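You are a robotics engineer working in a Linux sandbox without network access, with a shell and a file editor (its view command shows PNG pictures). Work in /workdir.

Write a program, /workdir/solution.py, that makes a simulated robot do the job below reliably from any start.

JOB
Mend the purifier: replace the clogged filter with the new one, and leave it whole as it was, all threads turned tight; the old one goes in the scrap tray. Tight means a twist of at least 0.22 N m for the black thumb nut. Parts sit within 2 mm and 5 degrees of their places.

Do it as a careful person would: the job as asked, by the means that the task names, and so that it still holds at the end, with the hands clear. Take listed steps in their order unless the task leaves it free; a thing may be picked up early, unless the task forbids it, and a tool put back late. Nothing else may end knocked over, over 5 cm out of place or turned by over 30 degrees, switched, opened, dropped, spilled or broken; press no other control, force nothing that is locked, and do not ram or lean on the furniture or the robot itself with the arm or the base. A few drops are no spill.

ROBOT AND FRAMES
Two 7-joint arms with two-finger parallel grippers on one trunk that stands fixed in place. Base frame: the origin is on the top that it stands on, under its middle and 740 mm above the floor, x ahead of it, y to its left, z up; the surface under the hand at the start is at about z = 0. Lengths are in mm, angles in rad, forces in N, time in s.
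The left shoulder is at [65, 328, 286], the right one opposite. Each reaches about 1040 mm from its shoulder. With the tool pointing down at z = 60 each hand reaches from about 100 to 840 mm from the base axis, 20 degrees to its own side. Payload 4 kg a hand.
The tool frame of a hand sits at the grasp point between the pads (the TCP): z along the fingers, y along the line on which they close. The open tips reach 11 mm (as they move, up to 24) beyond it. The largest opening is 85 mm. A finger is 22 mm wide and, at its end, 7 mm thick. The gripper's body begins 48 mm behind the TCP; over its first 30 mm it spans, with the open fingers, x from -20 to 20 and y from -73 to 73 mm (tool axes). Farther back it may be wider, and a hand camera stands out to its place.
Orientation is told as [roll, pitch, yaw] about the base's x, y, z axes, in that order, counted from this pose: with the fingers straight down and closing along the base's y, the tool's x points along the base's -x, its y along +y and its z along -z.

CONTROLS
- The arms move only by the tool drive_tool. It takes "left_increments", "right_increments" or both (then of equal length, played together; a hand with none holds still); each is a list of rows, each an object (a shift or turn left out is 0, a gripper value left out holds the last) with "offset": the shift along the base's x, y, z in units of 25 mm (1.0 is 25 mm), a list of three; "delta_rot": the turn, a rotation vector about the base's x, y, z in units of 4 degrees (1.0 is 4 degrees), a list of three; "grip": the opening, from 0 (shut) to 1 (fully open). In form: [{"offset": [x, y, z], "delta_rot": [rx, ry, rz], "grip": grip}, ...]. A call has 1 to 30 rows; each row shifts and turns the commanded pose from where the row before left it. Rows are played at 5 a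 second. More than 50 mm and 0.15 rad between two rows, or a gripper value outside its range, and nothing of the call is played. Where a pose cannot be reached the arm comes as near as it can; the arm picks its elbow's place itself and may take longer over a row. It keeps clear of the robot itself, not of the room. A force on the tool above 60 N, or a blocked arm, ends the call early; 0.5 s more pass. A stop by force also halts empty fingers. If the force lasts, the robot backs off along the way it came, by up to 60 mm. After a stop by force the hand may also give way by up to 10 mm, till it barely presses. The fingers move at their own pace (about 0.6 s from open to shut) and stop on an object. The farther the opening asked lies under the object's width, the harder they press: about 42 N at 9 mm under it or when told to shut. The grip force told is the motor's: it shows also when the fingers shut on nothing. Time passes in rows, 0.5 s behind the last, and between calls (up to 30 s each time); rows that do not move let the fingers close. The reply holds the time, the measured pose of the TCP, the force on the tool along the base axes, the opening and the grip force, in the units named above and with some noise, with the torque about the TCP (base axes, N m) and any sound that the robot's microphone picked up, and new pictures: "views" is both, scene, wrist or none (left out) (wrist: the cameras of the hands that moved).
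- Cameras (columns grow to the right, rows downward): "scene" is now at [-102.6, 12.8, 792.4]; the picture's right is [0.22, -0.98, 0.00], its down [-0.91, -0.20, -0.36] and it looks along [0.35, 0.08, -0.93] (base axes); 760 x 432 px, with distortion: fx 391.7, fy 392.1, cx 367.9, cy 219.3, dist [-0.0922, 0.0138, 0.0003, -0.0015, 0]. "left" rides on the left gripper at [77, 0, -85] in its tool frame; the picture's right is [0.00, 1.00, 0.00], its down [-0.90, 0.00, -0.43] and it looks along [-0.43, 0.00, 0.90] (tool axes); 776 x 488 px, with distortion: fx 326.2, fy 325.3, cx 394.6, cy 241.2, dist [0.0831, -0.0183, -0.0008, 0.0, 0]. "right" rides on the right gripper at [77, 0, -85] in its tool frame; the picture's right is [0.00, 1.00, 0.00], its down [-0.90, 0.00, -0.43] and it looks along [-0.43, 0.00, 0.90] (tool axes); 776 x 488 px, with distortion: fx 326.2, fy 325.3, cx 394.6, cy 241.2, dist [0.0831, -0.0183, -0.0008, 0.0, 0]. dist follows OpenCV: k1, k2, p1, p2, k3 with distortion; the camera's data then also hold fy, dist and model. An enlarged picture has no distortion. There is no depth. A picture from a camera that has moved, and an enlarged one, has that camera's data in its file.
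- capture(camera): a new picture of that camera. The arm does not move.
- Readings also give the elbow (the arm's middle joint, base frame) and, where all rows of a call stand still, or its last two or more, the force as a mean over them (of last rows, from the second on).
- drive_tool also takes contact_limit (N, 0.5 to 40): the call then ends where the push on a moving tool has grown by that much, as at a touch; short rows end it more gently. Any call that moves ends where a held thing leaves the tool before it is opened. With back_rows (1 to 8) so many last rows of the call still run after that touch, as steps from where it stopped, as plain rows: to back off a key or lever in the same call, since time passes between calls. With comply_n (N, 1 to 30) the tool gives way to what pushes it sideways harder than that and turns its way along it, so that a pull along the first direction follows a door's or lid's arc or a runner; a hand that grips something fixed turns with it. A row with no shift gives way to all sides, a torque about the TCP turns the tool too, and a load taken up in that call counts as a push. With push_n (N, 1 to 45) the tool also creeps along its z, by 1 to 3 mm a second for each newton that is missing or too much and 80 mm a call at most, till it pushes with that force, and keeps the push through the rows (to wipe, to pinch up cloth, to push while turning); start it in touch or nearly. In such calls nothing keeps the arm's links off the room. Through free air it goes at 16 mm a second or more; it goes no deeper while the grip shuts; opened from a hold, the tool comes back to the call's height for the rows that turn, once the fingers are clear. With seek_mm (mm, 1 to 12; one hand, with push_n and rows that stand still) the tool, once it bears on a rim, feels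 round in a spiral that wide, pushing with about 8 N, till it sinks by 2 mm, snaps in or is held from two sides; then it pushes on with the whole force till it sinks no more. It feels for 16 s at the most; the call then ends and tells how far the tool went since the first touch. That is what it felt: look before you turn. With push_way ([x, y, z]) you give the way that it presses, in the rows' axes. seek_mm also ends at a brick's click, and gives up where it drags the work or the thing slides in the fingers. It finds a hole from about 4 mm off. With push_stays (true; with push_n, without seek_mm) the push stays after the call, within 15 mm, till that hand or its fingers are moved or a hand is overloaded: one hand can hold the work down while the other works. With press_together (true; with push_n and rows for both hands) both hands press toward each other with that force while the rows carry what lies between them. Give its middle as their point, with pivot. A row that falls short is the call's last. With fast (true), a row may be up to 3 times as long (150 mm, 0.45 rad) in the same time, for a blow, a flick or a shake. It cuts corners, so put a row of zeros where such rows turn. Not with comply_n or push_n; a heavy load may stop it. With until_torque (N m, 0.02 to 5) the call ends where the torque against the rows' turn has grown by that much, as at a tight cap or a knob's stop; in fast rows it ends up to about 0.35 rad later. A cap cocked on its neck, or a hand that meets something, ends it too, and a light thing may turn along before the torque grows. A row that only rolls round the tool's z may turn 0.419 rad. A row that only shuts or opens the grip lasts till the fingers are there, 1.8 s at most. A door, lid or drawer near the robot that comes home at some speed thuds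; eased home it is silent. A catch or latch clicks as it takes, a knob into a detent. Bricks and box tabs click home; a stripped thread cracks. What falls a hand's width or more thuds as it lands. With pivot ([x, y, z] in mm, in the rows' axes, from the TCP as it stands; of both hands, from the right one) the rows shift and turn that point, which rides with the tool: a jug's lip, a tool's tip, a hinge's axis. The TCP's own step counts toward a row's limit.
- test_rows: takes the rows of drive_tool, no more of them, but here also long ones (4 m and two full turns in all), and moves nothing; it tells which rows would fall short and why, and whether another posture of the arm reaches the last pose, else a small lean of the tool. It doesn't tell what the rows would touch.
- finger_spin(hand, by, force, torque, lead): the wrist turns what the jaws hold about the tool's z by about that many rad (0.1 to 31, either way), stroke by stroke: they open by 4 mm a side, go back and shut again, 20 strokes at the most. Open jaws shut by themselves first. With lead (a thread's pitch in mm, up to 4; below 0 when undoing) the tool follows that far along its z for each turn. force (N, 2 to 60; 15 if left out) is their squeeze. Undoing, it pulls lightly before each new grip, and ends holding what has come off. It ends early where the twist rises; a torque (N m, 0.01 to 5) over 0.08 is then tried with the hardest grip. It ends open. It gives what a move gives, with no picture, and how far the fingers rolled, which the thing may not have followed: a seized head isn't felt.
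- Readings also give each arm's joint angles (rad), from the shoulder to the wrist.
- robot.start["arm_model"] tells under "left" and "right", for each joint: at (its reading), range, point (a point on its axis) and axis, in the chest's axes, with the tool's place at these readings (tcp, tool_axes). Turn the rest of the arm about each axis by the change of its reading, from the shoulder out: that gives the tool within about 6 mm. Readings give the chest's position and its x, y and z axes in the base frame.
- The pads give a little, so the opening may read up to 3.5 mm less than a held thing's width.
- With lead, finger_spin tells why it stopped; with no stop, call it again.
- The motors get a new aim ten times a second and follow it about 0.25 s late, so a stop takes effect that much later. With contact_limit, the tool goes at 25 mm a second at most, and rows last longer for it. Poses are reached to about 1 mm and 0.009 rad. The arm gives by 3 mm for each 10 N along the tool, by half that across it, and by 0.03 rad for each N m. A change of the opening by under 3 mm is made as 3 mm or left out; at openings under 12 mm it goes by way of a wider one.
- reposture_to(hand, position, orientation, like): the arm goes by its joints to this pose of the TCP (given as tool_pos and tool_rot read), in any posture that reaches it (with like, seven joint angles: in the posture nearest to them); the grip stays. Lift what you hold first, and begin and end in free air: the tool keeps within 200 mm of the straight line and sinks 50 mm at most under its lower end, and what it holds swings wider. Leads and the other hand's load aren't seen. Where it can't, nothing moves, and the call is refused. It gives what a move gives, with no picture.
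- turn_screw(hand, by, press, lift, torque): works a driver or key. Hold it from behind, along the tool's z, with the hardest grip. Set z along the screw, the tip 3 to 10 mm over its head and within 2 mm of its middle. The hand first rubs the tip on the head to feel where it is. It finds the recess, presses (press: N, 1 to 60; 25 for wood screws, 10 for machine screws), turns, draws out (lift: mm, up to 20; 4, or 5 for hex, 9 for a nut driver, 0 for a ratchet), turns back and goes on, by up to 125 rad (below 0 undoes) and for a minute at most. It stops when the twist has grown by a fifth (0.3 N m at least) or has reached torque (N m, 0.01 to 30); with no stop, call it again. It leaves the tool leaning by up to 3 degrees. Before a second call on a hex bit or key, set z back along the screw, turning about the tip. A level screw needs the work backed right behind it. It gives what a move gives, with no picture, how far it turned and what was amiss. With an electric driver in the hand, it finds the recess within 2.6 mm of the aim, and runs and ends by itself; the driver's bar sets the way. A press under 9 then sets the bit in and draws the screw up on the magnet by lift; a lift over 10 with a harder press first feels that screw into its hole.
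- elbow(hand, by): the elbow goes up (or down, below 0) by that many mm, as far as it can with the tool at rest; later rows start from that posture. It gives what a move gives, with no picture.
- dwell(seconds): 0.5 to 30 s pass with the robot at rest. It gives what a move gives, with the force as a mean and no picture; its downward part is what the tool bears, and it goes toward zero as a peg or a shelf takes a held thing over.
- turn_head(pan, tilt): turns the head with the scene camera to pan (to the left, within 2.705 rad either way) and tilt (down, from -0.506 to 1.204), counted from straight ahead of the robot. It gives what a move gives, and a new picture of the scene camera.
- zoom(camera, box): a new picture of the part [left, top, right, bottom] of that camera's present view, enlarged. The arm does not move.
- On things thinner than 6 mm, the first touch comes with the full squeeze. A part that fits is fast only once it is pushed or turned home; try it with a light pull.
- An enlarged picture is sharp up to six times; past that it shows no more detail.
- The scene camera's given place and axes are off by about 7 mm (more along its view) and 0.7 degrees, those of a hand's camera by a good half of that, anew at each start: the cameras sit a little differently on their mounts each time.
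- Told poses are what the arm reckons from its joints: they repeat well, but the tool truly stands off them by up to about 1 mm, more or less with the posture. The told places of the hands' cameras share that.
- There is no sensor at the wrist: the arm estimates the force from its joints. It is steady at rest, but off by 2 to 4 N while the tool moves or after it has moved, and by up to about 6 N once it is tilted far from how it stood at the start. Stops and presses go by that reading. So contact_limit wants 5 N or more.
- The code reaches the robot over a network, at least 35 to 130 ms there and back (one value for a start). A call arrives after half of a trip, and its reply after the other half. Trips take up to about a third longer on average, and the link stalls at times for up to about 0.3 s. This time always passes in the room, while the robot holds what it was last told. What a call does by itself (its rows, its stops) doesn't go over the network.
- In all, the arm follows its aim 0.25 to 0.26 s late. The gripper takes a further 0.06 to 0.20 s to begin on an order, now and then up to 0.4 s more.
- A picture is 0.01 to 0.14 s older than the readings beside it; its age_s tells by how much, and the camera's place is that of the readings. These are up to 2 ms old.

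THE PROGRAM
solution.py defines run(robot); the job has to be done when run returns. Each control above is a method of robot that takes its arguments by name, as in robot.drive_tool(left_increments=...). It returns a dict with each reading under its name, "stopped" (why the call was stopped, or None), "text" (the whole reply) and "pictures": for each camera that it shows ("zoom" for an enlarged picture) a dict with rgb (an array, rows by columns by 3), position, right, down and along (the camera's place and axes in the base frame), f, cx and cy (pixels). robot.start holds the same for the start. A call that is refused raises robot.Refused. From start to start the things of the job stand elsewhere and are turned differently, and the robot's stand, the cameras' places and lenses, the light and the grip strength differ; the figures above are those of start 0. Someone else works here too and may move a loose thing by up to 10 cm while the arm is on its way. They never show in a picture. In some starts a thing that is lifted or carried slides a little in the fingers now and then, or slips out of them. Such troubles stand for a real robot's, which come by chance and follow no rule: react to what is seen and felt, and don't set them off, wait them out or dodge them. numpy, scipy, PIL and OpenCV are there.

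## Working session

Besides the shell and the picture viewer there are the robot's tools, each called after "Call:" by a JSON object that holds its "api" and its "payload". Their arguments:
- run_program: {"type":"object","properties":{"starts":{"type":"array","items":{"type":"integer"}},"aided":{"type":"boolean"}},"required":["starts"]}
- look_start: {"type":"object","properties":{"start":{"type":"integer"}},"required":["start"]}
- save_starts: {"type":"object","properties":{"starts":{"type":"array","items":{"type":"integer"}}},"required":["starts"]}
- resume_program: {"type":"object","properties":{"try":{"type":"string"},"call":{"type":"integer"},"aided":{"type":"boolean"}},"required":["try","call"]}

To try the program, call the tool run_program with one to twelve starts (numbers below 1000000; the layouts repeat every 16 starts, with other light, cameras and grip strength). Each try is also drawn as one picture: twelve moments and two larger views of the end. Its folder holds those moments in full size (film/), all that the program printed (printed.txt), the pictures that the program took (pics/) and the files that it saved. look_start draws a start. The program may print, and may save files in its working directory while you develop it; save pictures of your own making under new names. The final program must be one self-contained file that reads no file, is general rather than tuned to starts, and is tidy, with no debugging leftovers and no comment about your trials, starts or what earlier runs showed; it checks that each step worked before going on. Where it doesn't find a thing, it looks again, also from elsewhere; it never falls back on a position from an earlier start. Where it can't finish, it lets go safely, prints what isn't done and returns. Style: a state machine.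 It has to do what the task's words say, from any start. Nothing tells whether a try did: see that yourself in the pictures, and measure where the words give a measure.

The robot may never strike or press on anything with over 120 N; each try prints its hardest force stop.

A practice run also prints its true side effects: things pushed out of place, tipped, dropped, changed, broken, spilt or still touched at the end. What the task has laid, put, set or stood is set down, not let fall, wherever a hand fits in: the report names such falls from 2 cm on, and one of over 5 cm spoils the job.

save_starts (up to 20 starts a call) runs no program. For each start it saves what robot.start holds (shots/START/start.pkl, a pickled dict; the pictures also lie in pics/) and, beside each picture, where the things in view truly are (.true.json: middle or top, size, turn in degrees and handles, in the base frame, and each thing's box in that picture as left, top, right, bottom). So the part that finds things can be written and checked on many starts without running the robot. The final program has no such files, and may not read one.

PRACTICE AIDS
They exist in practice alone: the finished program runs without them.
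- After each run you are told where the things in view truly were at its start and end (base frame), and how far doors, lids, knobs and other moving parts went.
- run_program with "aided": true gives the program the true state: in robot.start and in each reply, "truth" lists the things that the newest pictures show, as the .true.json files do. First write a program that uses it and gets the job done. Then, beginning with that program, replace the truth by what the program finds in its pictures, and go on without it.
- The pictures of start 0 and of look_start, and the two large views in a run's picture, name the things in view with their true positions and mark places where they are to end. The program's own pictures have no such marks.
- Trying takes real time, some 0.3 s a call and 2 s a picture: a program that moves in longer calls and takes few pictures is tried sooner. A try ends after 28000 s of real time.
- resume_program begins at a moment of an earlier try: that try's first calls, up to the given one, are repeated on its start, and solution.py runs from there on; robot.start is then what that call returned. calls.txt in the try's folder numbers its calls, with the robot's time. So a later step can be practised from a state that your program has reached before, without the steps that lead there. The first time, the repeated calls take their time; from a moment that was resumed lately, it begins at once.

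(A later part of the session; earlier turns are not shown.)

View /tmp/m.png

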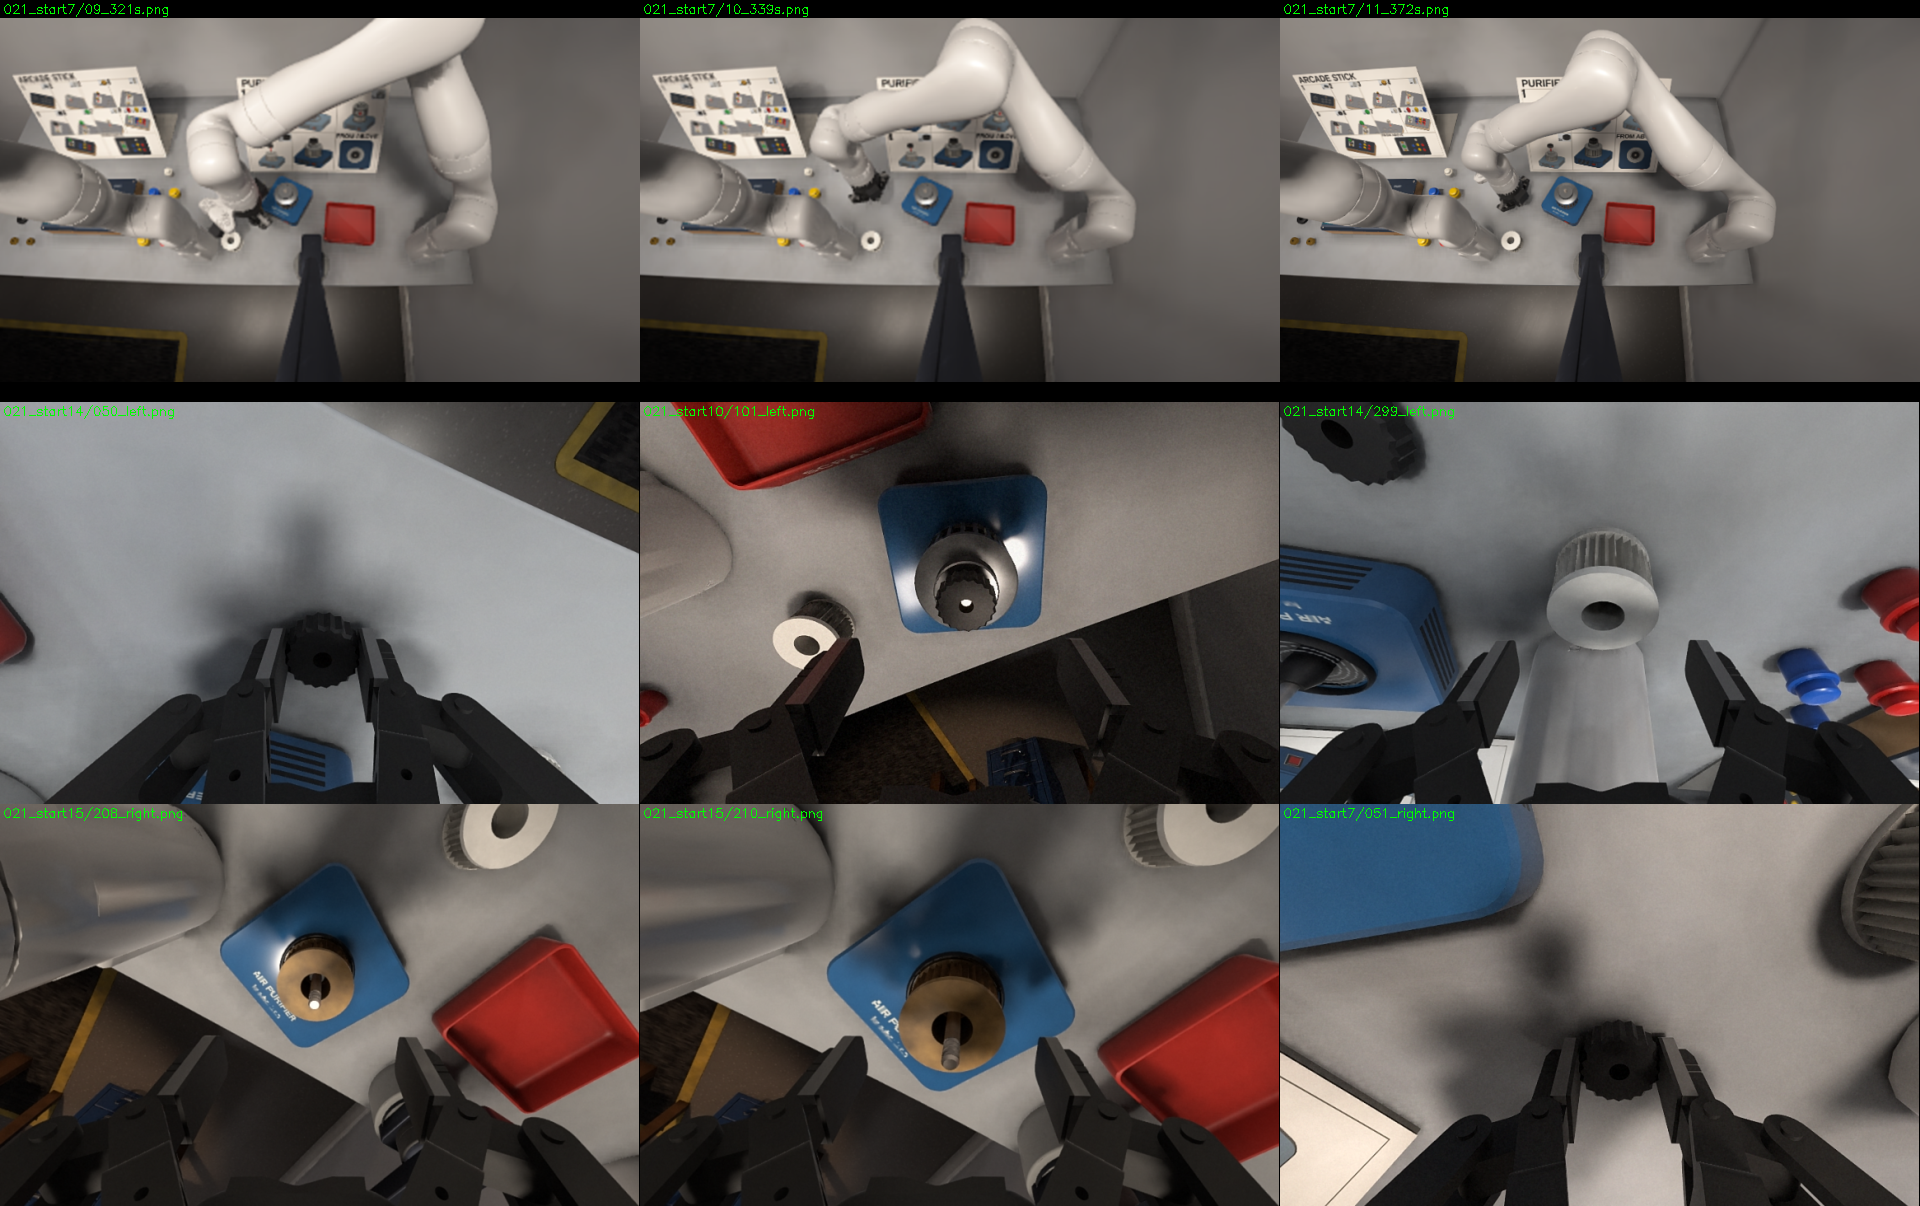

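```bash
cd /workdir && ls && ls dev src runs && cat src/a_head.py src/b_things.py src/c_vision.py
```

```text
__pycache__
dev
mont.py
pics
runs
shots
solution.py
src
start0
dev:
base.py
build.sh
c.sh
debug.py
lib.py
mont.py
roomview.py
show.sh
sv.py
tol.py

runs:
002_start0
003_start0
004_start0
005_start0
006_start0
007_start0
008_start0
009_start0
010_start0
011_start15
012_start10
012_start11
012_start13
012_start14
012_start6
012_start7
014_start6
015_start112
015_start128
015_start16
015_start32
015_start48
015_start64
015_start80
015_start96
016_start0
016_start12
016_start13
016_start6
017_start0
018_start0
019_start0
020_start0
021_start0
021_start10
021_start14
021_start15
021_start6
021_start7

src:
a_head.py
b_things.py
c_vision.py
d_room.py
e_arm.py
f_task.py
"""Replace the purifier's clogged filter.

The program is a state machine (class Mender). Lengths are in mm, angles in rad,
forces in N, and places are in the robot's base frame.
"""
import itertools
import math
from dataclasses import dataclass

import cv2
import numpy as np
from scipy import ndimage
from scipy.optimize import least_squares
from scipy.spatial.transform import Rotation

UP = np.array([0.0, 0.0, 1.0])
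TOOL_DOWN = np.diag([-1.0, 1.0, -1.0])


# ---------------------------------------------------------------- the things of the job

def turned(points, yaw):
    """Points turned about the vertical axis."""
    c, s = math.cos(yaw), math.sin(yaw)
    return points @ np.array([[c, s, 0.0], [-s, c, 0.0], [0.0, 0.0, 1.0]])


def spokes(angles):
    return np.stack([np.cos(angles), np.sin(angles), np.zeros(len(angles))], -1)


def slab_distance(offsets, yaw, half, corner):
    """Signed distance, seen from above, to a rectangle with round corners."""
    local = np.abs(turned(offsets, -yaw)[..., :2]) - (np.asarray(half) - corner)
    return np.linalg.norm(np.maximum(local, 0), axis=-1) + np.minimum(local.max(-1), 0) - corner


@dataclass(frozen=True)
class Slab:
    """A coloured thing whose outline is a rectangle with round corners."""
    name: str
    half: tuple
    corner: float
    height: float       # of the outline
    tint: tuple         # weights of red, green and blue that set it off from the table
    covered: float      # radius of the middle that other parts may cover
    roughness = 0.5     # how far the real outline strays from this shape

    def outline(self, position, yaw, eye):
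        """Points of the outline, their outward normals, and which of them the eye sees well."""
        inner = np.array([*self.half, 0.0]) - [self.corner, self.corner, 0.0]
        points, normals = [], []
        for side in range(4):
            arc = spokes((side + np.linspace(0, 1, 8)) * math.pi / 2)
            here, there = np.sign(arc[3]) * inner, np.sign(turned(arc[3], math.pi / 2)) * inner
            line = np.linspace(here, there, 22)[1:-1]
            normals += [arc, np.tile(arc[-1], (len(line), 1))]
            points += [here + self.corner * arc, line + self.corner * arc[-1]]
        normals = turned(np.vstack(normals), yaw)
        points = turned(np.vstack(points), yaw) + position + self.height * UP
        return points, normals, np.ones(len(points), bool)


@dataclass(frozen=True)
class Part:
    """A round part that sits on the purifier's rod."""
    name: str
    radius: float
    height: float
    rings: tuple        # circular edges: radius, height, and the side that shows (1 near, -1 far, 0 all)
    seat: float         # height of its underside on the purifier
    hold: float         # height of the grasp point over its underside
    opening: float      # of the fingers round it
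    roughness: float = 0.4
    tint = None

    @property
    def half(self):
        return self.radius, self.radius

    @property
    def corner(self):
        return self.radius

    def outline(self, position, yaw, eye):
        """Points of the rings, their outward normals, and which of them the eye sees well."""
        points, normals, seen = [], [], []
        for radius, height, side in self.rings:
            out = spokes(np.linspace(0, 2 * math.pi, 24 if radius < 8 else 48, endpoint=False))
            ring = position + height * UP + radius * out
            points.append(ring)
            normals.append(out)
            seen.append(side * np.sum((eye - ring) * out, 1) >= 0)
        return np.vstack(points), np.vstack(normals), np.concatenate(seen)


HOUSING = Slab("purifier housing", (62.7, 62.7), 16.3, 32.0, (-1.0, 0.0, 1.0), 42.0)
TRAY = Slab("scrap tray", (75.0, 60.0), 9.0, 34.0, (1.0, -1.0, 0.0), 0.0)
NUT = Part("thumb nut", 17.5, 18.0, ((17.25, 17.0, -1), (17.25, 1.0, 1)), 90.0, 26.5, 56.0, 0.9)
GUARD = Part("filter guard", 35.0, 56.0, ((34.8, 43.2, 0), (20.7, 55.7, 0), (4.3, 56.0, 0)), 34.0, 32.0, 85.0)
OLD_FILTER = Part("clogged filter", 28.0, 40.0, ((28.0, 40.0, 0), (10.8, 40.0, 0)), 34.0, 32.0, 78.0)
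NEW_FILTER = Part("new filter", 28.0, 40.0, ((28.0, 40.0, 0), (10.8, 40.0, 0)), 34.0, 32.0, 78.0)
ROD_TOP = 102.0
TRAY_FLOOR = 4.0
THREAD_PITCH = 1.25


@dataclass
class Place:
    """Where a thing stands: the middle of its underside and its turn."""
    position: np.ndarray
    yaw: float = 0.0
    support: float = 0.0    # share of its edges that the picture bears out


# ---------------------------------------------------------------- seeing

class View:
    """A picture, scaled so that the grey table is about 1, with the place of its camera."""

    def __init__(self, picture, mount=np.zeros(6)):
        rgb = np.asarray(picture["rgb"], np.float32)
        some = rgb[::4, ::4].reshape(-1, 3)
        top = some.max(1)
        grey = some[(top > 45) & (some.min(1) > 0.72 * top)]
        self.rgb = rgb / (np.median(grey, 0) if len(grey) > 200 else np.float32(120))
        self.hidden = np.zeros(rgb.shape[:2], np.uint8)
        self.told_origin = np.asarray(picture["position"], float)
        self.told_axes = np.column_stack([picture[k] for k in ("right", "down", "along")])
        self.focal = np.array([picture["f"], picture.get("fy", picture["f"])])
        self.centre = np.array([picture["cx"], picture["cy"]])
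        self.dist = np.asarray(picture.get("dist", np.zeros(5)), float)
        self.remount(mount)

    def remount(self, mount):
        """Correct the camera's told place by a shift and a turn in its own axes."""
        self.origin = self.told_origin + self.told_axes @ mount[:3]
        self.axes = self.told_axes @ Rotation.from_rotvec(mount[3:]).as_matrix()

    def project(self, points):
        """Pixels of points; those out of the lens's field land outside the picture."""
        local = (points - self.origin) @ self.axes
        depth = np.maximum(local[..., 2], 1e-6)
        x, y = np.clip(local[..., 0] / depth, -1.6, 1.6), np.clip(local[..., 1] / depth, -1.2, 1.2)
        k1, k2, p1, p2, k3 = self.dist
        r2 = x * x + y * y
        gain = 1 + r2 * (k1 + r2 * (k2 + r2 * k3))
        u = x * gain + 2 * p1 * x * y + p2 * (r2 + 2 * x * x)
        v = y * gain + 2 * p2 * x * y + p1 * (r2 + 2 * y * y)
        return np.where(local[..., 2:] > 1.0, np.stack([u, v], -1) * self.focal + self.centre, -1000.0)

    def hide(self, points):
        """Leave out of account what lies behind the convex body with these corners."""
        cv2.fillConvexPoly(self.hidden, cv2.convexHull(self.project(points).astype(np.int32)), 1)

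    def sample(self, pixels):
        """Colours at a two-dimensional array of pixels, and which of them are in plain sight."""
        pixels = pixels.astype(np.float32)
        colours = cv2.remap(self.rgb, pixels, None, cv2.INTER_LINEAR, borderMode=cv2.BORDER_REPLICATE)
        return colours, cv2.remap(self.hidden, pixels, None, cv2.INTER_NEAREST, borderValue=1) == 0


def level_grid(centre, reach, step):
    """Points of a level square round the centre; rows run along x and columns along y."""
    ticks = np.arange(-math.ceil(reach / step), math.ceil(reach / step) + 1) * step
    return np.stack(np.meshgrid(ticks, ticks, [0.0], indexing="ij"), -1)[:, :, 0] + centre


def correlate(image, kernel):
    return cv2.filter2D(image.astype(np.float32), -1, kernel.astype(np.float32),
                        borderType=cv2.BORDER_CONSTANT)


def peaks(score, least, most):
    """Indices of the highest local maxima."""
    found = np.argwhere((score == ndimage.maximum_filter(score, 9)) & (score > least))
    return sorted(map(tuple, found), key=lambda index: -score[index])[:most]


def guess_slab(view, slab, centre, reach):
    """Rough places at which the picture shows a patch of the slab's colour and shape."""
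    step = 3.0
    grid = level_grid(centre, reach + 100, step)
    colours, visible = view.sample(view.project(grid + slab.height * UP))
    brightest = colours.max(-1)
    visible &= brightest > 0.25
    likeness = np.clip((colours @ slab.tint / (brightest + 0.1) - 0.08) / 0.2, 0, 1)
    likeness = np.where(visible, likeness - 0.35, 0.0)
    window = level_grid(np.zeros(3), 115, step)
    yaws = np.arange(0, math.pi / (2 if slab.half[0] == slab.half[1] else 1), math.radians(6))
    scores = []
    for yaw in yaws:
        distance = slab_distance(window, yaw, slab.half, slab.corner)
        inside = (distance < 0) & (np.linalg.norm(window, axis=-1) >= slab.covered)
        margin = (distance > 0) & (distance < 14)
        scores.append(correlate(likeness, inside / inside.sum() - margin / margin.sum()))
    best, which = np.max(scores, 0), np.argmax(scores, 0)
    return [Place(grid[index], yaws[which[index]]) for index in peaks(best, 0.25, 5)]


def guess_part(view, part, centre, reach):
    """Rough places at which the picture shows the part's rings."""
    step = 1.25
    grid = level_grid(centre, reach + 45, step)
    window = level_grid(np.zeros(3), part.radius + 4, step)
    distance = np.linalg.norm(window, axis=-1)
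    doubled = 2 * np.arctan2(window[..., 1], window[..., 0])
    score = 0.0
    for radius, height, _ in part.rings:
        colours, visible = view.sample(view.project(grid + height * UP))
        along_x, along_y = np.gradient(cv2.GaussianBlur(np.sqrt(colours), (0, 0), 1.0), step, axis=(0, 1))
        xx, yy, xy = (along_x ** 2).mean(-1), (along_y ** 2).mean(-1), (along_x * along_y).mean(-1)
        weight = visible / (xx + yy + 0.008 ** 2)
        ring = np.exp(-0.5 * ((distance - radius) / step) ** 2)
        ring /= ring.sum() * len(part.rings)
        score = (score + correlate((xx - yy) * weight, ring * np.cos(doubled))
                 + correlate(2 * xy * weight, ring * np.sin(doubled)))
    return [Place(grid[index]) for index in peaks(score, 0.2, 8)]


def match_edges(view, thing, position, yaw, reach):
    """For each point of the outline, the picture's edge within `reach` pixels across it.

    Gives the edges' pixels, the directions across them, which were found and which were in sight.
    """
    points, normals, seen = thing.outline(position, yaw, view.origin)
    pixels = view.project(points)
    along = view.project(points + 0.3 * np.cross(UP, normals)) - pixels
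    along /= np.linalg.norm(along, axis=1, keepdims=True) + 1e-9
    across = np.stack([along[:, 1], -along[:, 0]], 1)
    across *= np.sign(np.sum(across * (view.project(points + 0.3 * normals) - pixels), 1))[:, None]
    steps = np.arange(-reach - 2, reach + 2.1, 0.5)
    lines = pixels[:, None] + across[:, None] * steps[:, None]
    samples = [view.sample(lines + along[:, None] * side) for side in (-1.5, 0.0, 1.5)]
    colours, visible = np.mean([s[0] for s in samples], 0), samples[1][1]
    if thing.tint:
        slope, faintest = -ndimage.gaussian_filter1d(colours @ thing.tint, 1.6, axis=1, order=1), 0.015
    else:
        change = ndimage.gaussian_filter1d(np.sqrt(colours), 1.6, axis=1, order=1)
        slope, faintest = np.sqrt((change ** 2).mean(-1)), 0.003
    before, here, after = slope[:, 3:-5], slope[:, 4:-4], slope[:, 5:-3]
    merit = np.where((here > before) & (here >= after), here, 0.0) * np.exp(-(steps[4:-4] / reach) ** 2)
    rows, best = np.arange(len(points)), merit.argmax(1)
    before, here, after = before[rows, best], here[rows, best], after[rows, best]
    between = np.clip(0.5 * (before - after) / np.minimum(before - 2 * here + after, -1e-9), -1, 1)
    seen &= visible[:, len(steps) // 2 - 4:len(steps) // 2 + 5].all(1)
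    found = seen & (merit[rows, best] > 0) & (here > faintest)
    return pixels + across * (steps[best + 4] + 0.5 * between)[:, None], across, found, seen


def edge_misses(view, thing, position, yaw, edges):
    """How many pixels each point of the outline lies off its matched edge."""
    targets, across, found, _ = edges
    pixels = view.project(thing.outline(position, yaw, view.origin)[0])
    return np.sum((pixels - targets) * across, 1) * found


def fit(view, thing, start, doubt=(5.0, 5.0, 0.01), reaches=(6, 4, 2.5)):
    """The place near `start` at which the thing's outline lies best on the picture's edges."""
    origin = np.append(start.position, start.yaw)
    scale = np.append(doubt, 0.2)
    state = origin
    slack = max(1.0, thing.roughness * view.focal[0] / np.linalg.norm(start.position + thing.height * UP - view.origin))
    for reach in np.array(reaches) + 2 * (slack - 1):
        edges = match_edges(view, thing, state[:3], state[3], reach)
        state = least_squares(
            lambda s: np.append(edge_misses(view, thing, s[:3], s[3], edges), (s - origin) / scale),
            state, x_scale=scale, loss="cauchy", f_scale=max(0.5, reach / 4), max_nfev=15).x
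    edges = match_edges(view, thing, state[:3], state[3], reach)
    _, _, found, seen = edges
    close = found & (np.abs(edge_misses(view, thing, state[:3], state[3], edges)) < slack)
    return Place(state[:3], state[3], close.sum() / max(seen.sum(), 0.3 * len(seen)))


def colour_round(view, place, radius, height):
    """The middling colour on a level circle about a place."""
    circle = place.position + height * UP + radius * spokes(np.linspace(0, 2 * math.pi, 60))
    colours, visible = view.sample(view.project(circle[None]))
    return np.median(colours[visible] if visible.any() else colours[0], 0)


def looks_like(view, thing, place, level):
    """Whether the colours at a place, on that level, are the thing's own, not a look-alike's."""
    if thing is TRAY:
        return True
    if thing is HOUSING:    # its printed likenesses are dark on white paper
        return colour_round(view, place, 53, 32)[2] > 0.72 * colour_round(view, place, 92, 0)[2]
    face = colour_round(view, place, 0.6 * thing.rings[0][0], thing.height)
    around = colour_round(view, place, thing.radius + 14, thing.height / 2)
    if level == 0 and around[2] > 1.4 * around[0]:
        return False
    if thing is OLD_FILTER:
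        return face[0] > 1.3 * face[2]
    if np.ptp(face) > 0.25 * face.max() + 0.05:
        return False
    if thing is NUT:
        flank = colour_round(view, place, 0.85 * thing.radius, thing.height / 2)
        return min(face.mean(), flank.mean()) < 0.65 * max(around.max(), 0.6)
    if thing is NEW_FILTER:
        return face.min() > max(0.9, 1.4 * colour_round(view, place, 6, thing.height).mean())
    return face.mean() > 0.4


def find(view, thing, centre, reach, height_doubt=0.01):
    """The best place of the thing within reach of the centre and at its height, or None."""
    guesses = (guess_slab if thing.tint else guess_part)(view, thing, centre, reach)
    places = [fit(view, thing, guess, (5.0, 5.0, height_doubt)) for guess in guesses]
    places = [p for p in places if p.support >= 0.6 and looks_like(view, thing, p, centre[2])]
    return max(places, key=lambda p: p.support - np.linalg.norm(p.position - centre) / 2000, default=None)


def calibrate(views, places):
    """A hand camera's mount error and the housing's place, from views of it from several sides.

    Also gives the worst view's typical miss in pixels.
    """
    edges = [match_edges(view, HOUSING, p.position, p.yaw, 2.5) for view, p in zip(views, places)]
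    state = np.concatenate([np.zeros(6), places[0].position[:2], [places[0].yaw]])
    scale = np.array([6.0, 6.0, 6.0, 0.012, 0.012, 0.012, 5.0, 5.0, 0.05])

    def misses(state):
        for view in views:
            view.remount(state[:6])
        return [edge_misses(view, HOUSING, np.append(state[6:8], 0.0), state[8], matched)
                for view, matched in zip(views, edges)]

    for softness in (5.0, 1.0, 0.4):
        state = least_squares(lambda s: np.concatenate([*misses(s), s[:6] / scale[:6]]), state,
                              x_scale=scale, loss="cauchy", f_scale=softness, max_nfev=30).x
    worst = max(np.percentile(np.abs(miss), 70) for miss in misses(state))
    return state[:6], Place(np.append(state[6:8], 0.0), state[8], 1.0), worst
```

```bash
cd /workdir && cat src/d_room.py src/e_arm.py
```

```text
# ---------------------------------------------------------------- the room

def tool_axes(poses):
    """Tool axes of poses, each given as [x, y, z, yaw, lean about the closing axis]."""
    poses = np.asarray(poses)
    matrices = Rotation.from_euler("yz", poses.reshape(-1, 5)[:, [4, 3]]).as_matrix()
    return (matrices @ TOOL_DOWN).reshape(*poses.shape[:-1], 3, 3)


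class Room:
    """Where the table is bare, and what the hand has to keep clear of."""

    STEP = 4.0
    REACH = 480.0
    CENTRE = np.array([150.0, 0.0, 0.0])
    CLUTTER_FOOT, CLUTTER_SLOPE, CLUTTER_TOP = 50.0, 3.5, 280.0
    HAND = np.array([   # balls that cover the hand and wrist: x, y, z in the tool's axes, radius
        [0, 44, 5, 13], [0, -44, 5, 13], [0, 52, -25, 16], [0, -52, -25, 16],
        [0, 55, -60, 20], [0, -55, -60, 20], [78, 0, -95, 30], [0, 0, -90, 44],
        [0, 0, -140, 46], [0, 0, -195, 48], [0, 0, -250, 48], [0, 0, -310, 52]], float)

    def __init__(self, view, places, posts):
        """`places` tells where the job's things are; `posts` are the robot's own upright parts."""
        self.places, self.posts = places, posts
        self.grid = level_grid(self.CENTRE, self.REACH, self.STEP)
        for thing, place in places.items():
            rim = thing.outline(place.position, place.yaw, view.origin)[0] * [1, 1, 0]
            rim += 0.2 * (rim - place.position * [1, 1, 0])
            view.hide(np.vstack([rim, rim + (thing.height + 10) * UP]))
        circle = spokes(np.arange(12) * math.pi / 6)
        view.hide(places[HOUSING].position + 110 * UP + 30 * circle)
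        pixels = view.project(self.grid)
        known = cv2.remap(view.hidden, pixels.astype(np.float32), None, cv2.INTER_NEAREST) > 0
        for foot, radius, top in posts:
            if foot[2] == 0:
                view.hide(np.vstack([foot + (radius + 12) * circle + z * UP for z in (0, top)]))
        visible = view.sample(pixels)[1]
        samples = [view.sample(view.project(self.grid + [dx, dy, 0]))[0] for dx in (-1, 1) for dy in (-1, 1)]
        colours = cv2.GaussianBlur(np.mean(samples, 0), (0, 0), 0.7)
        light = colours.mean(-1)
        change = np.hypot(*np.gradient(np.log(light + 0.05), self.STEP))
        plain = visible & (change < 0.011) & (np.ptp(colours, axis=-1) < 0.18 * light)
        labels, _ = ndimage.label(ndimage.binary_opening(plain, iterations=2))
        beside = labels[ndimage.binary_dilation(known, iterations=4) & (labels > 0)]
        counts = np.bincount(beside, minlength=1)
        table = np.isin(labels, np.flatnonzero(counts > 0.15 * counts.max())) & (labels > 0)
        level = np.median(light[table]) if table.any() else 1.0
        bare = self.opened(self.closed(table | known, 10), 10)
        tall = self.opened(self.closed(visible & ~bare & (light > 0.6 * level), 30), 30) & ~bare
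        self.bare_depth = self.depth(bare)
        self.clutter_distance = self.depth(~tall) - self.depth(tall)

    def depth(self, mask):
        """How far each cell lies inside the mask."""
        return ndimage.distance_transform_edt(mask) * self.STEP

    def opened(self, mask, radius):
        return self.depth(self.depth(mask) <= radius) <= radius

    def closed(self, mask, radius):
        return ~self.opened(~mask, radius)

    def at(self, field, points):
        cells = (points[..., :2] - self.grid[0, 0, :2]) / self.STEP
        return ndimage.map_coordinates(field, np.moveaxis(cells, -1, 0), order=1, mode="nearest")

    def blocks(self):
        """Upright blocks as (thing, place, half sizes, corner radius, top)."""
        for thing, place in self.places.items():
            yield thing, place, thing.half, thing.corner, place.position[2] + thing.height + 2
        yield HOUSING, self.places[HOUSING], (6.0, 6.0), 6.0, ROD_TOP

    def clearance(self, poses, worked_on=()):
        """The least gap between the hand at each pose and anything but the things worked on."""
        balls = poses[..., None, :3] + np.einsum("...ij,bj->...bi", tool_axes(poses), self.HAND[:, :3])
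        height = balls[..., 2]
        over_slope = np.maximum(height - self.CLUTTER_FOOT, 0) / self.CLUTTER_SLOPE
        gaps = [np.maximum(self.at(self.clutter_distance, balls) + over_slope, height - self.CLUTTER_TOP)]
        for foot, radius, top in self.posts:
            aside = np.linalg.norm(balls[..., :2] - foot[:2], axis=-1) - radius
            gaps.append(np.maximum(aside, np.maximum(height - top, foot[2] - height)))
        for thing, place, half, corner, top in self.blocks():
            if thing not in worked_on:
                aside = slab_distance(balls - place.position, place.yaw, half, corner)
                gaps.append(np.hypot(np.maximum(aside, 0), np.maximum(height - top, 0)))
        return (np.min(gaps, 0) - self.HAND[:, 3]).min(-1)

    def parking_spots(self, part):
        """Bare spots for a part, roomy ones near the purifier first."""
        points = self.grid[::3, ::3].reshape(-1, 3)
        free = [self.at(self.bare_depth, points) - 10, self.at(self.clutter_distance, points) - 35]
        free += [np.linalg.norm(points - foot, axis=1) - radius - 30 for foot, radius, _ in self.posts]
        free += [slab_distance(points - place.position, place.yaw, half, corner)
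                 for thing, place, half, corner, _ in self.blocks() if thing is not part]
        free = np.min(free, 0) - part.radius
        way = np.linalg.norm(points - self.places[HOUSING].position, axis=1)
        merit = np.where((free > 12) & (way < 330), np.minimum(free, 55) - 0.12 * way, -np.inf)
        while merit.max() > -np.inf:
            spot = points[merit.argmax()]
            yield spot
            merit[np.linalg.norm(points - spot, axis=1) < 45] = -np.inf


# ---------------------------------------------------------------- moving

class Setback(Exception):
    """A step did not work; the state machine regroups and tries it again."""


def wrapped(angle, period=2 * math.pi):
    return (angle + period / 2) % period - period / 2


def raised(pose, height):
    """The same pose at another height."""
    return np.concatenate([pose[:2], [height], pose[3:]])


def rows_through(poses):
    """One row of drive_tool for each step from pose to pose."""
    axes = Rotation.from_matrix(tool_axes(poses))
    turns = np.degrees((axes[1:] * axes[:-1].inv()).as_rotvec()) / 4
    shifts = np.diff(np.asarray(poses)[:, :3], axis=0) / 25
    return [{"offset": shift.tolist(), "delta_rot": turn.tolist()} for shift, turn in zip(shifts, turns)]


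class Arm:
    """One arm with its hand and camera. Poses are [x, y, z, yaw, lean]."""

    WRIST = 310.0           # from the grasp point back to the wrist
    FULL_OPENING = 85.0

    def __init__(self, robot, side):
        self.robot, self.side = robot, side
        self.sign = 1 if side == "right" else -1
        model = robot.start["arm_model"][side]
        self.shoulder = np.array([*model["point"][0][:2], 0.0]) + robot.start["chest position"]
        self.mount = np.zeros(6)
        self.reading = robot.start
        self.forget_aim()

    # what the arm tells

    def read(self, name):
        return np.array(self.reading[f"{self.side}_{name}"], float)

    @property
    def gap(self):
        return float(self.read("finger_gap"))

    @property
    def pose(self):
        roll, pitch, yaw = self.read("tool_rot")
        return np.append(self.read("tool_pos"), [yaw, pitch])

    def forget_aim(self):
        """Take the measured pose for the commanded one, after a move that ended on its own."""
        self.aim, self.aim_roll = self.pose, self.read("tool_rot")[0]

    def call(self, control, **arguments):
        """Use a control that moves the arm; gives why it was stopped, if it was."""
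        self.reading = getattr(self.robot, control)(**arguments)
        return self.reading["stopped"]

    def look(self, held=None):
        """A view from the hand's camera, with the fingers and a held part left out."""
        view = View(self.robot.capture(camera=self.side)["pictures"][self.side], self.mount)
        axes, half = tool_axes(self.pose), self.gap / 2
        tip = 25.0 - half ** 2 / 160
        for side in (-1, 1):
            corners = [[x, side * y, z] for x in (-14, 14)
                       for y, z in ((half - 2, tip), (half + 10, tip), (half - 2, -40), (half + 45, -40))]
            view.hide(self.pose[:3] + np.array(corners) @ axes.T)
        if held:
            rim = self.pose[:3] + (held.radius + 2) * spokes(np.arange(16) * math.pi / 8)
            view.hide(np.vstack([rim - (held.hold + 4) * UP, rim + (held.height - held.hold) * UP]))
        return view

    # plain moves

    def drive(self, poses, opening=None, **options):
        """Play one row for each pose; gives why the move ended early, if it did."""
        rows = rows_through([self.aim, *poses])
        if self.aim_roll:
            level = Rotation.from_euler("z", self.aim[3]).apply([-math.degrees(self.aim_roll) / 4, 0, 0])
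            rows[0]["delta_rot"] = (rows[0]["delta_rot"] + level).tolist()
        if opening is not None:
            rows[0]["grip"] = min(opening / self.FULL_OPENING, 1.0)
        for first in range(0, len(rows), 30):
            stopped = self.call("drive_tool", **{f"{self.side}_increments": rows[first:first + 30]}, **options)
            if stopped:
                self.forget_aim()
                return stopped
        self.aim, self.aim_roll = np.array(poses[-1], float), 0.0
        return None

    def steps_to(self, waypoints, stride):
        """Poses along the waypoints, at most a stride apart, easing out at the end."""
        chain = np.array([self.aim, *waypoints])
        legs = np.diff(chain, axis=0)
        lengths = np.maximum(np.linalg.norm(legs[:, :3], axis=1) / stride,
                             np.linalg.norm(legs[:, 3:], axis=1) / 0.13) + 1e-6
        marks = np.append(0.0, np.cumsum(lengths))
        whole = math.ceil(marks[-1])
        stops = np.linspace(0, marks[-1], whole + 1)[1:]
        if whole > 1:
            stops = np.insert(stops, -1, marks[-1] * (1 - 0.3 / whole))
        return np.stack([np.interp(stops, marks, column) for column in chain.T], 1)

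    def move(self, *waypoints, opening=None, stride=35.0):
        """Go through free air, and make sure that the hand arrived."""
        stopped = self.drive(self.steps_to(waypoints, stride), opening)
        if stopped or np.linalg.norm(self.offset()[:3]) > 6 or abs(self.offset()[3]) > 0.08:
            self.forget_aim()
            raise Setback(f"the {self.side} hand did not arrive ({stopped or 'out of reach'})")

    def offset(self):
        """How far the hand stands off its aim."""
        offset = self.pose - self.aim
        offset[3] = wrapped(offset[3])
        return offset

    def settle(self, pose):
        """Go to a nearby pose and trim the hand's place to within a fraction of a millimetre."""
        self.move(pose, stride=20.0)
        for _ in range(3):
            if np.linalg.norm(self.offset()[:2]) < 0.5 and abs(self.offset()[2]) < 0.8:
                break
            self.aim[:3] += 0.6 * self.offset()[:3]
            self.move(pose)

    def rise(self, height, opening=None):
        if self.aim[2] < height - 1 or opening is not None:
            self.move(raised(self.aim, max(height, self.aim[2])), opening=opening, stride=25.0)

    def feel_down(self, height, limit):
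        """Sink to a height, slowly at the end; gives whether something was touched on the way."""
        start = self.aim[2]
        slow = max(min(start - height, 16.0), 0.1)
        heights = np.concatenate([np.arange(start, height + slow, -5.0)[1:],
                                  np.linspace(height + slow, height, math.ceil(slow / 2.5) + 1)])
        return bool(self.drive([raised(self.aim, z) for z in heights], contact_limit=limit))

    def grip(self, opening):
        self.drive([self.aim], opening)

    def park(self):
        """Go up and fold the arm away over its own side."""
        self.drive(self.steps_to([raised(self.aim, max(self.aim[2], 400.0))], 35.0))
        self.call("reposture_to", hand=self.side, position=(self.shoulder + [340, 0, 330]).tolist(),
                  orientation=[0.0, 0.5, math.pi], like=[0.0, -0.15, 0.0, 1.1, 0.0, 1.7, 0.0])
        self.forget_aim()

    # planning

    def wrist_offset(self, poses):
        return poses[..., :3] - self.WRIST * tool_axes(poses)[..., 2] - self.shoulder

    def wrist_roll(self, poses):
        """The last joint's angle, about, at poses that are reached from the present one."""
        here, there = self.wrist_offset(self.aim), self.wrist_offset(poses)
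        swing = np.arctan2(there[..., 1], there[..., 0]) - math.atan2(here[1], here[0])
        return self.read("joint angles")[6] + self.sign * (poses[..., 3] - self.aim[3] - swing)

    def stances(self, room, station, lean):
        """Poses at a station with that lean, as (cost, pose), leaving out those that cannot work."""
        yaws = self.aim[3] + np.arange(-7, 7, math.radians(15))
        poses = np.array([[*station.point, yaw, lean] for yaw in yaws])
        shaft = np.array([poses + [0, 0, rise, 0, 0] for rise in (0, max(station.top - station.point[2], 0))])
        gap = room.clearance(shaft, station.worked_on).min(0)
        stretch = np.linalg.norm(self.wrist_offset(shaft), axis=-1)
        roll = self.wrist_roll(poses)
        cost = (np.maximum(35 - gap, 0) / 8 + np.maximum(285 - stretch.min(0), 0) / 12
                + 2 * np.maximum(np.abs(roll) - 2, 0) + 5 * abs(lean)
                + station.insist * np.abs(roll - station.roll))
        usable = (gap > 0) & (stretch.min(0) > 246) & (stretch.max(0) < 700) & (np.abs(roll) < 3.0)
        return list(zip(cost[usable], poses[usable]))

    @staticmethod
    def routes(room, start, goal):
        """Lists of waypoints that lead round the trunk to a pose, the best first."""
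        share = np.linspace(0, 1, 7)[1:]
        bow = np.sin(share * math.pi)
        bearing = np.interp(share, [0, 1], [math.atan2(p[1], p[0]) for p in (start, goal)])
        distance = np.interp(share, [0, 1], [math.hypot(p[0], p[1]) for p in (start, goal)])
        rated = []
        for out, up in ((0, 0), (40, 0), (80, 30), (130, 120)):
            route = start + share[:, None] * (goal - start)
            route[:, :2] = ((distance + out * bow)[:, None] * spokes(bearing))[:, :2]
            route[:, 2] += up * bow
            gap = room.clearance(route[:-1]).min()
            if gap > 0:
                rated.append((max(25 - gap, 0) + out / 10, route))
        return [route for _, route in sorted(rated, key=lambda pair: pair[0])[:2]]

    def can_follow(self, waypoints):
        rows = rows_through([self.aim, *waypoints])
        return "fall short" not in self.robot.test_rows(**{f"{self.side}_increments": rows})["text"]

    def way_to(self, room, station, pose, before=()):
        """Waypoints to above a pose at a station, tested down to that pose itself; or None."""
        for route in self.routes(room, before[-1] if before else self.aim, raised(pose, station.top)):
            if self.can_follow([*before, *route, pose]):
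                return list(route)
        return None

    def approach(self, room, station, onward=None, leans=(0.0,), opening=None):
        """Go above a station, in a stance that also lets the hand go on to the onward one."""
        choices = []
        for lean in leans:
            seconds = self.stances(room, onward, lean) if onward else [(0.0, None)]
            for (cost, first), (more, second) in itertools.product(self.stances(room, station, lean), seconds):
                turning = abs(first[3] - self.aim[3]) + (abs(second[3] - first[3]) if onward else 0)
                choices.append((cost + more + 0.25 * turning, first, second))
        choices.sort(key=lambda choice: choice[0])
        failed, ways = [], {}
        for _, first, second in choices:
            if any(pose is not None and np.abs(pose - bad).max() < 0.3 and pose[4] == bad[4]
                   for bad in failed for pose in (first, second)):
                continue
            if len(failed) > 30:
                break
            if tuple(first) not in ways:
                ways[tuple(first)] = self.way_to(room, station, first)
            way = ways[tuple(first)]
            if way is None:
                failed.append(first)
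            elif onward and not self.way_to(room, onward, second, [*way, first, way[-1]]):
                failed.append(second)
            else:
                self.move(*way, opening=opening)
                return
        raise Setback(f"no way for the {self.side} hand to {np.round(station.point).tolist()}")


@dataclass
class Station:
    """A point that the hand is to come down on from `top`."""
    point: np.ndarray
    top: float
    worked_on: tuple = ()   # things that the hand is meant to come close to there
    roll: float = 0.0       # the last joint's preferred angle ...
    insist: float = 0.0     # ... and how much that counts
```

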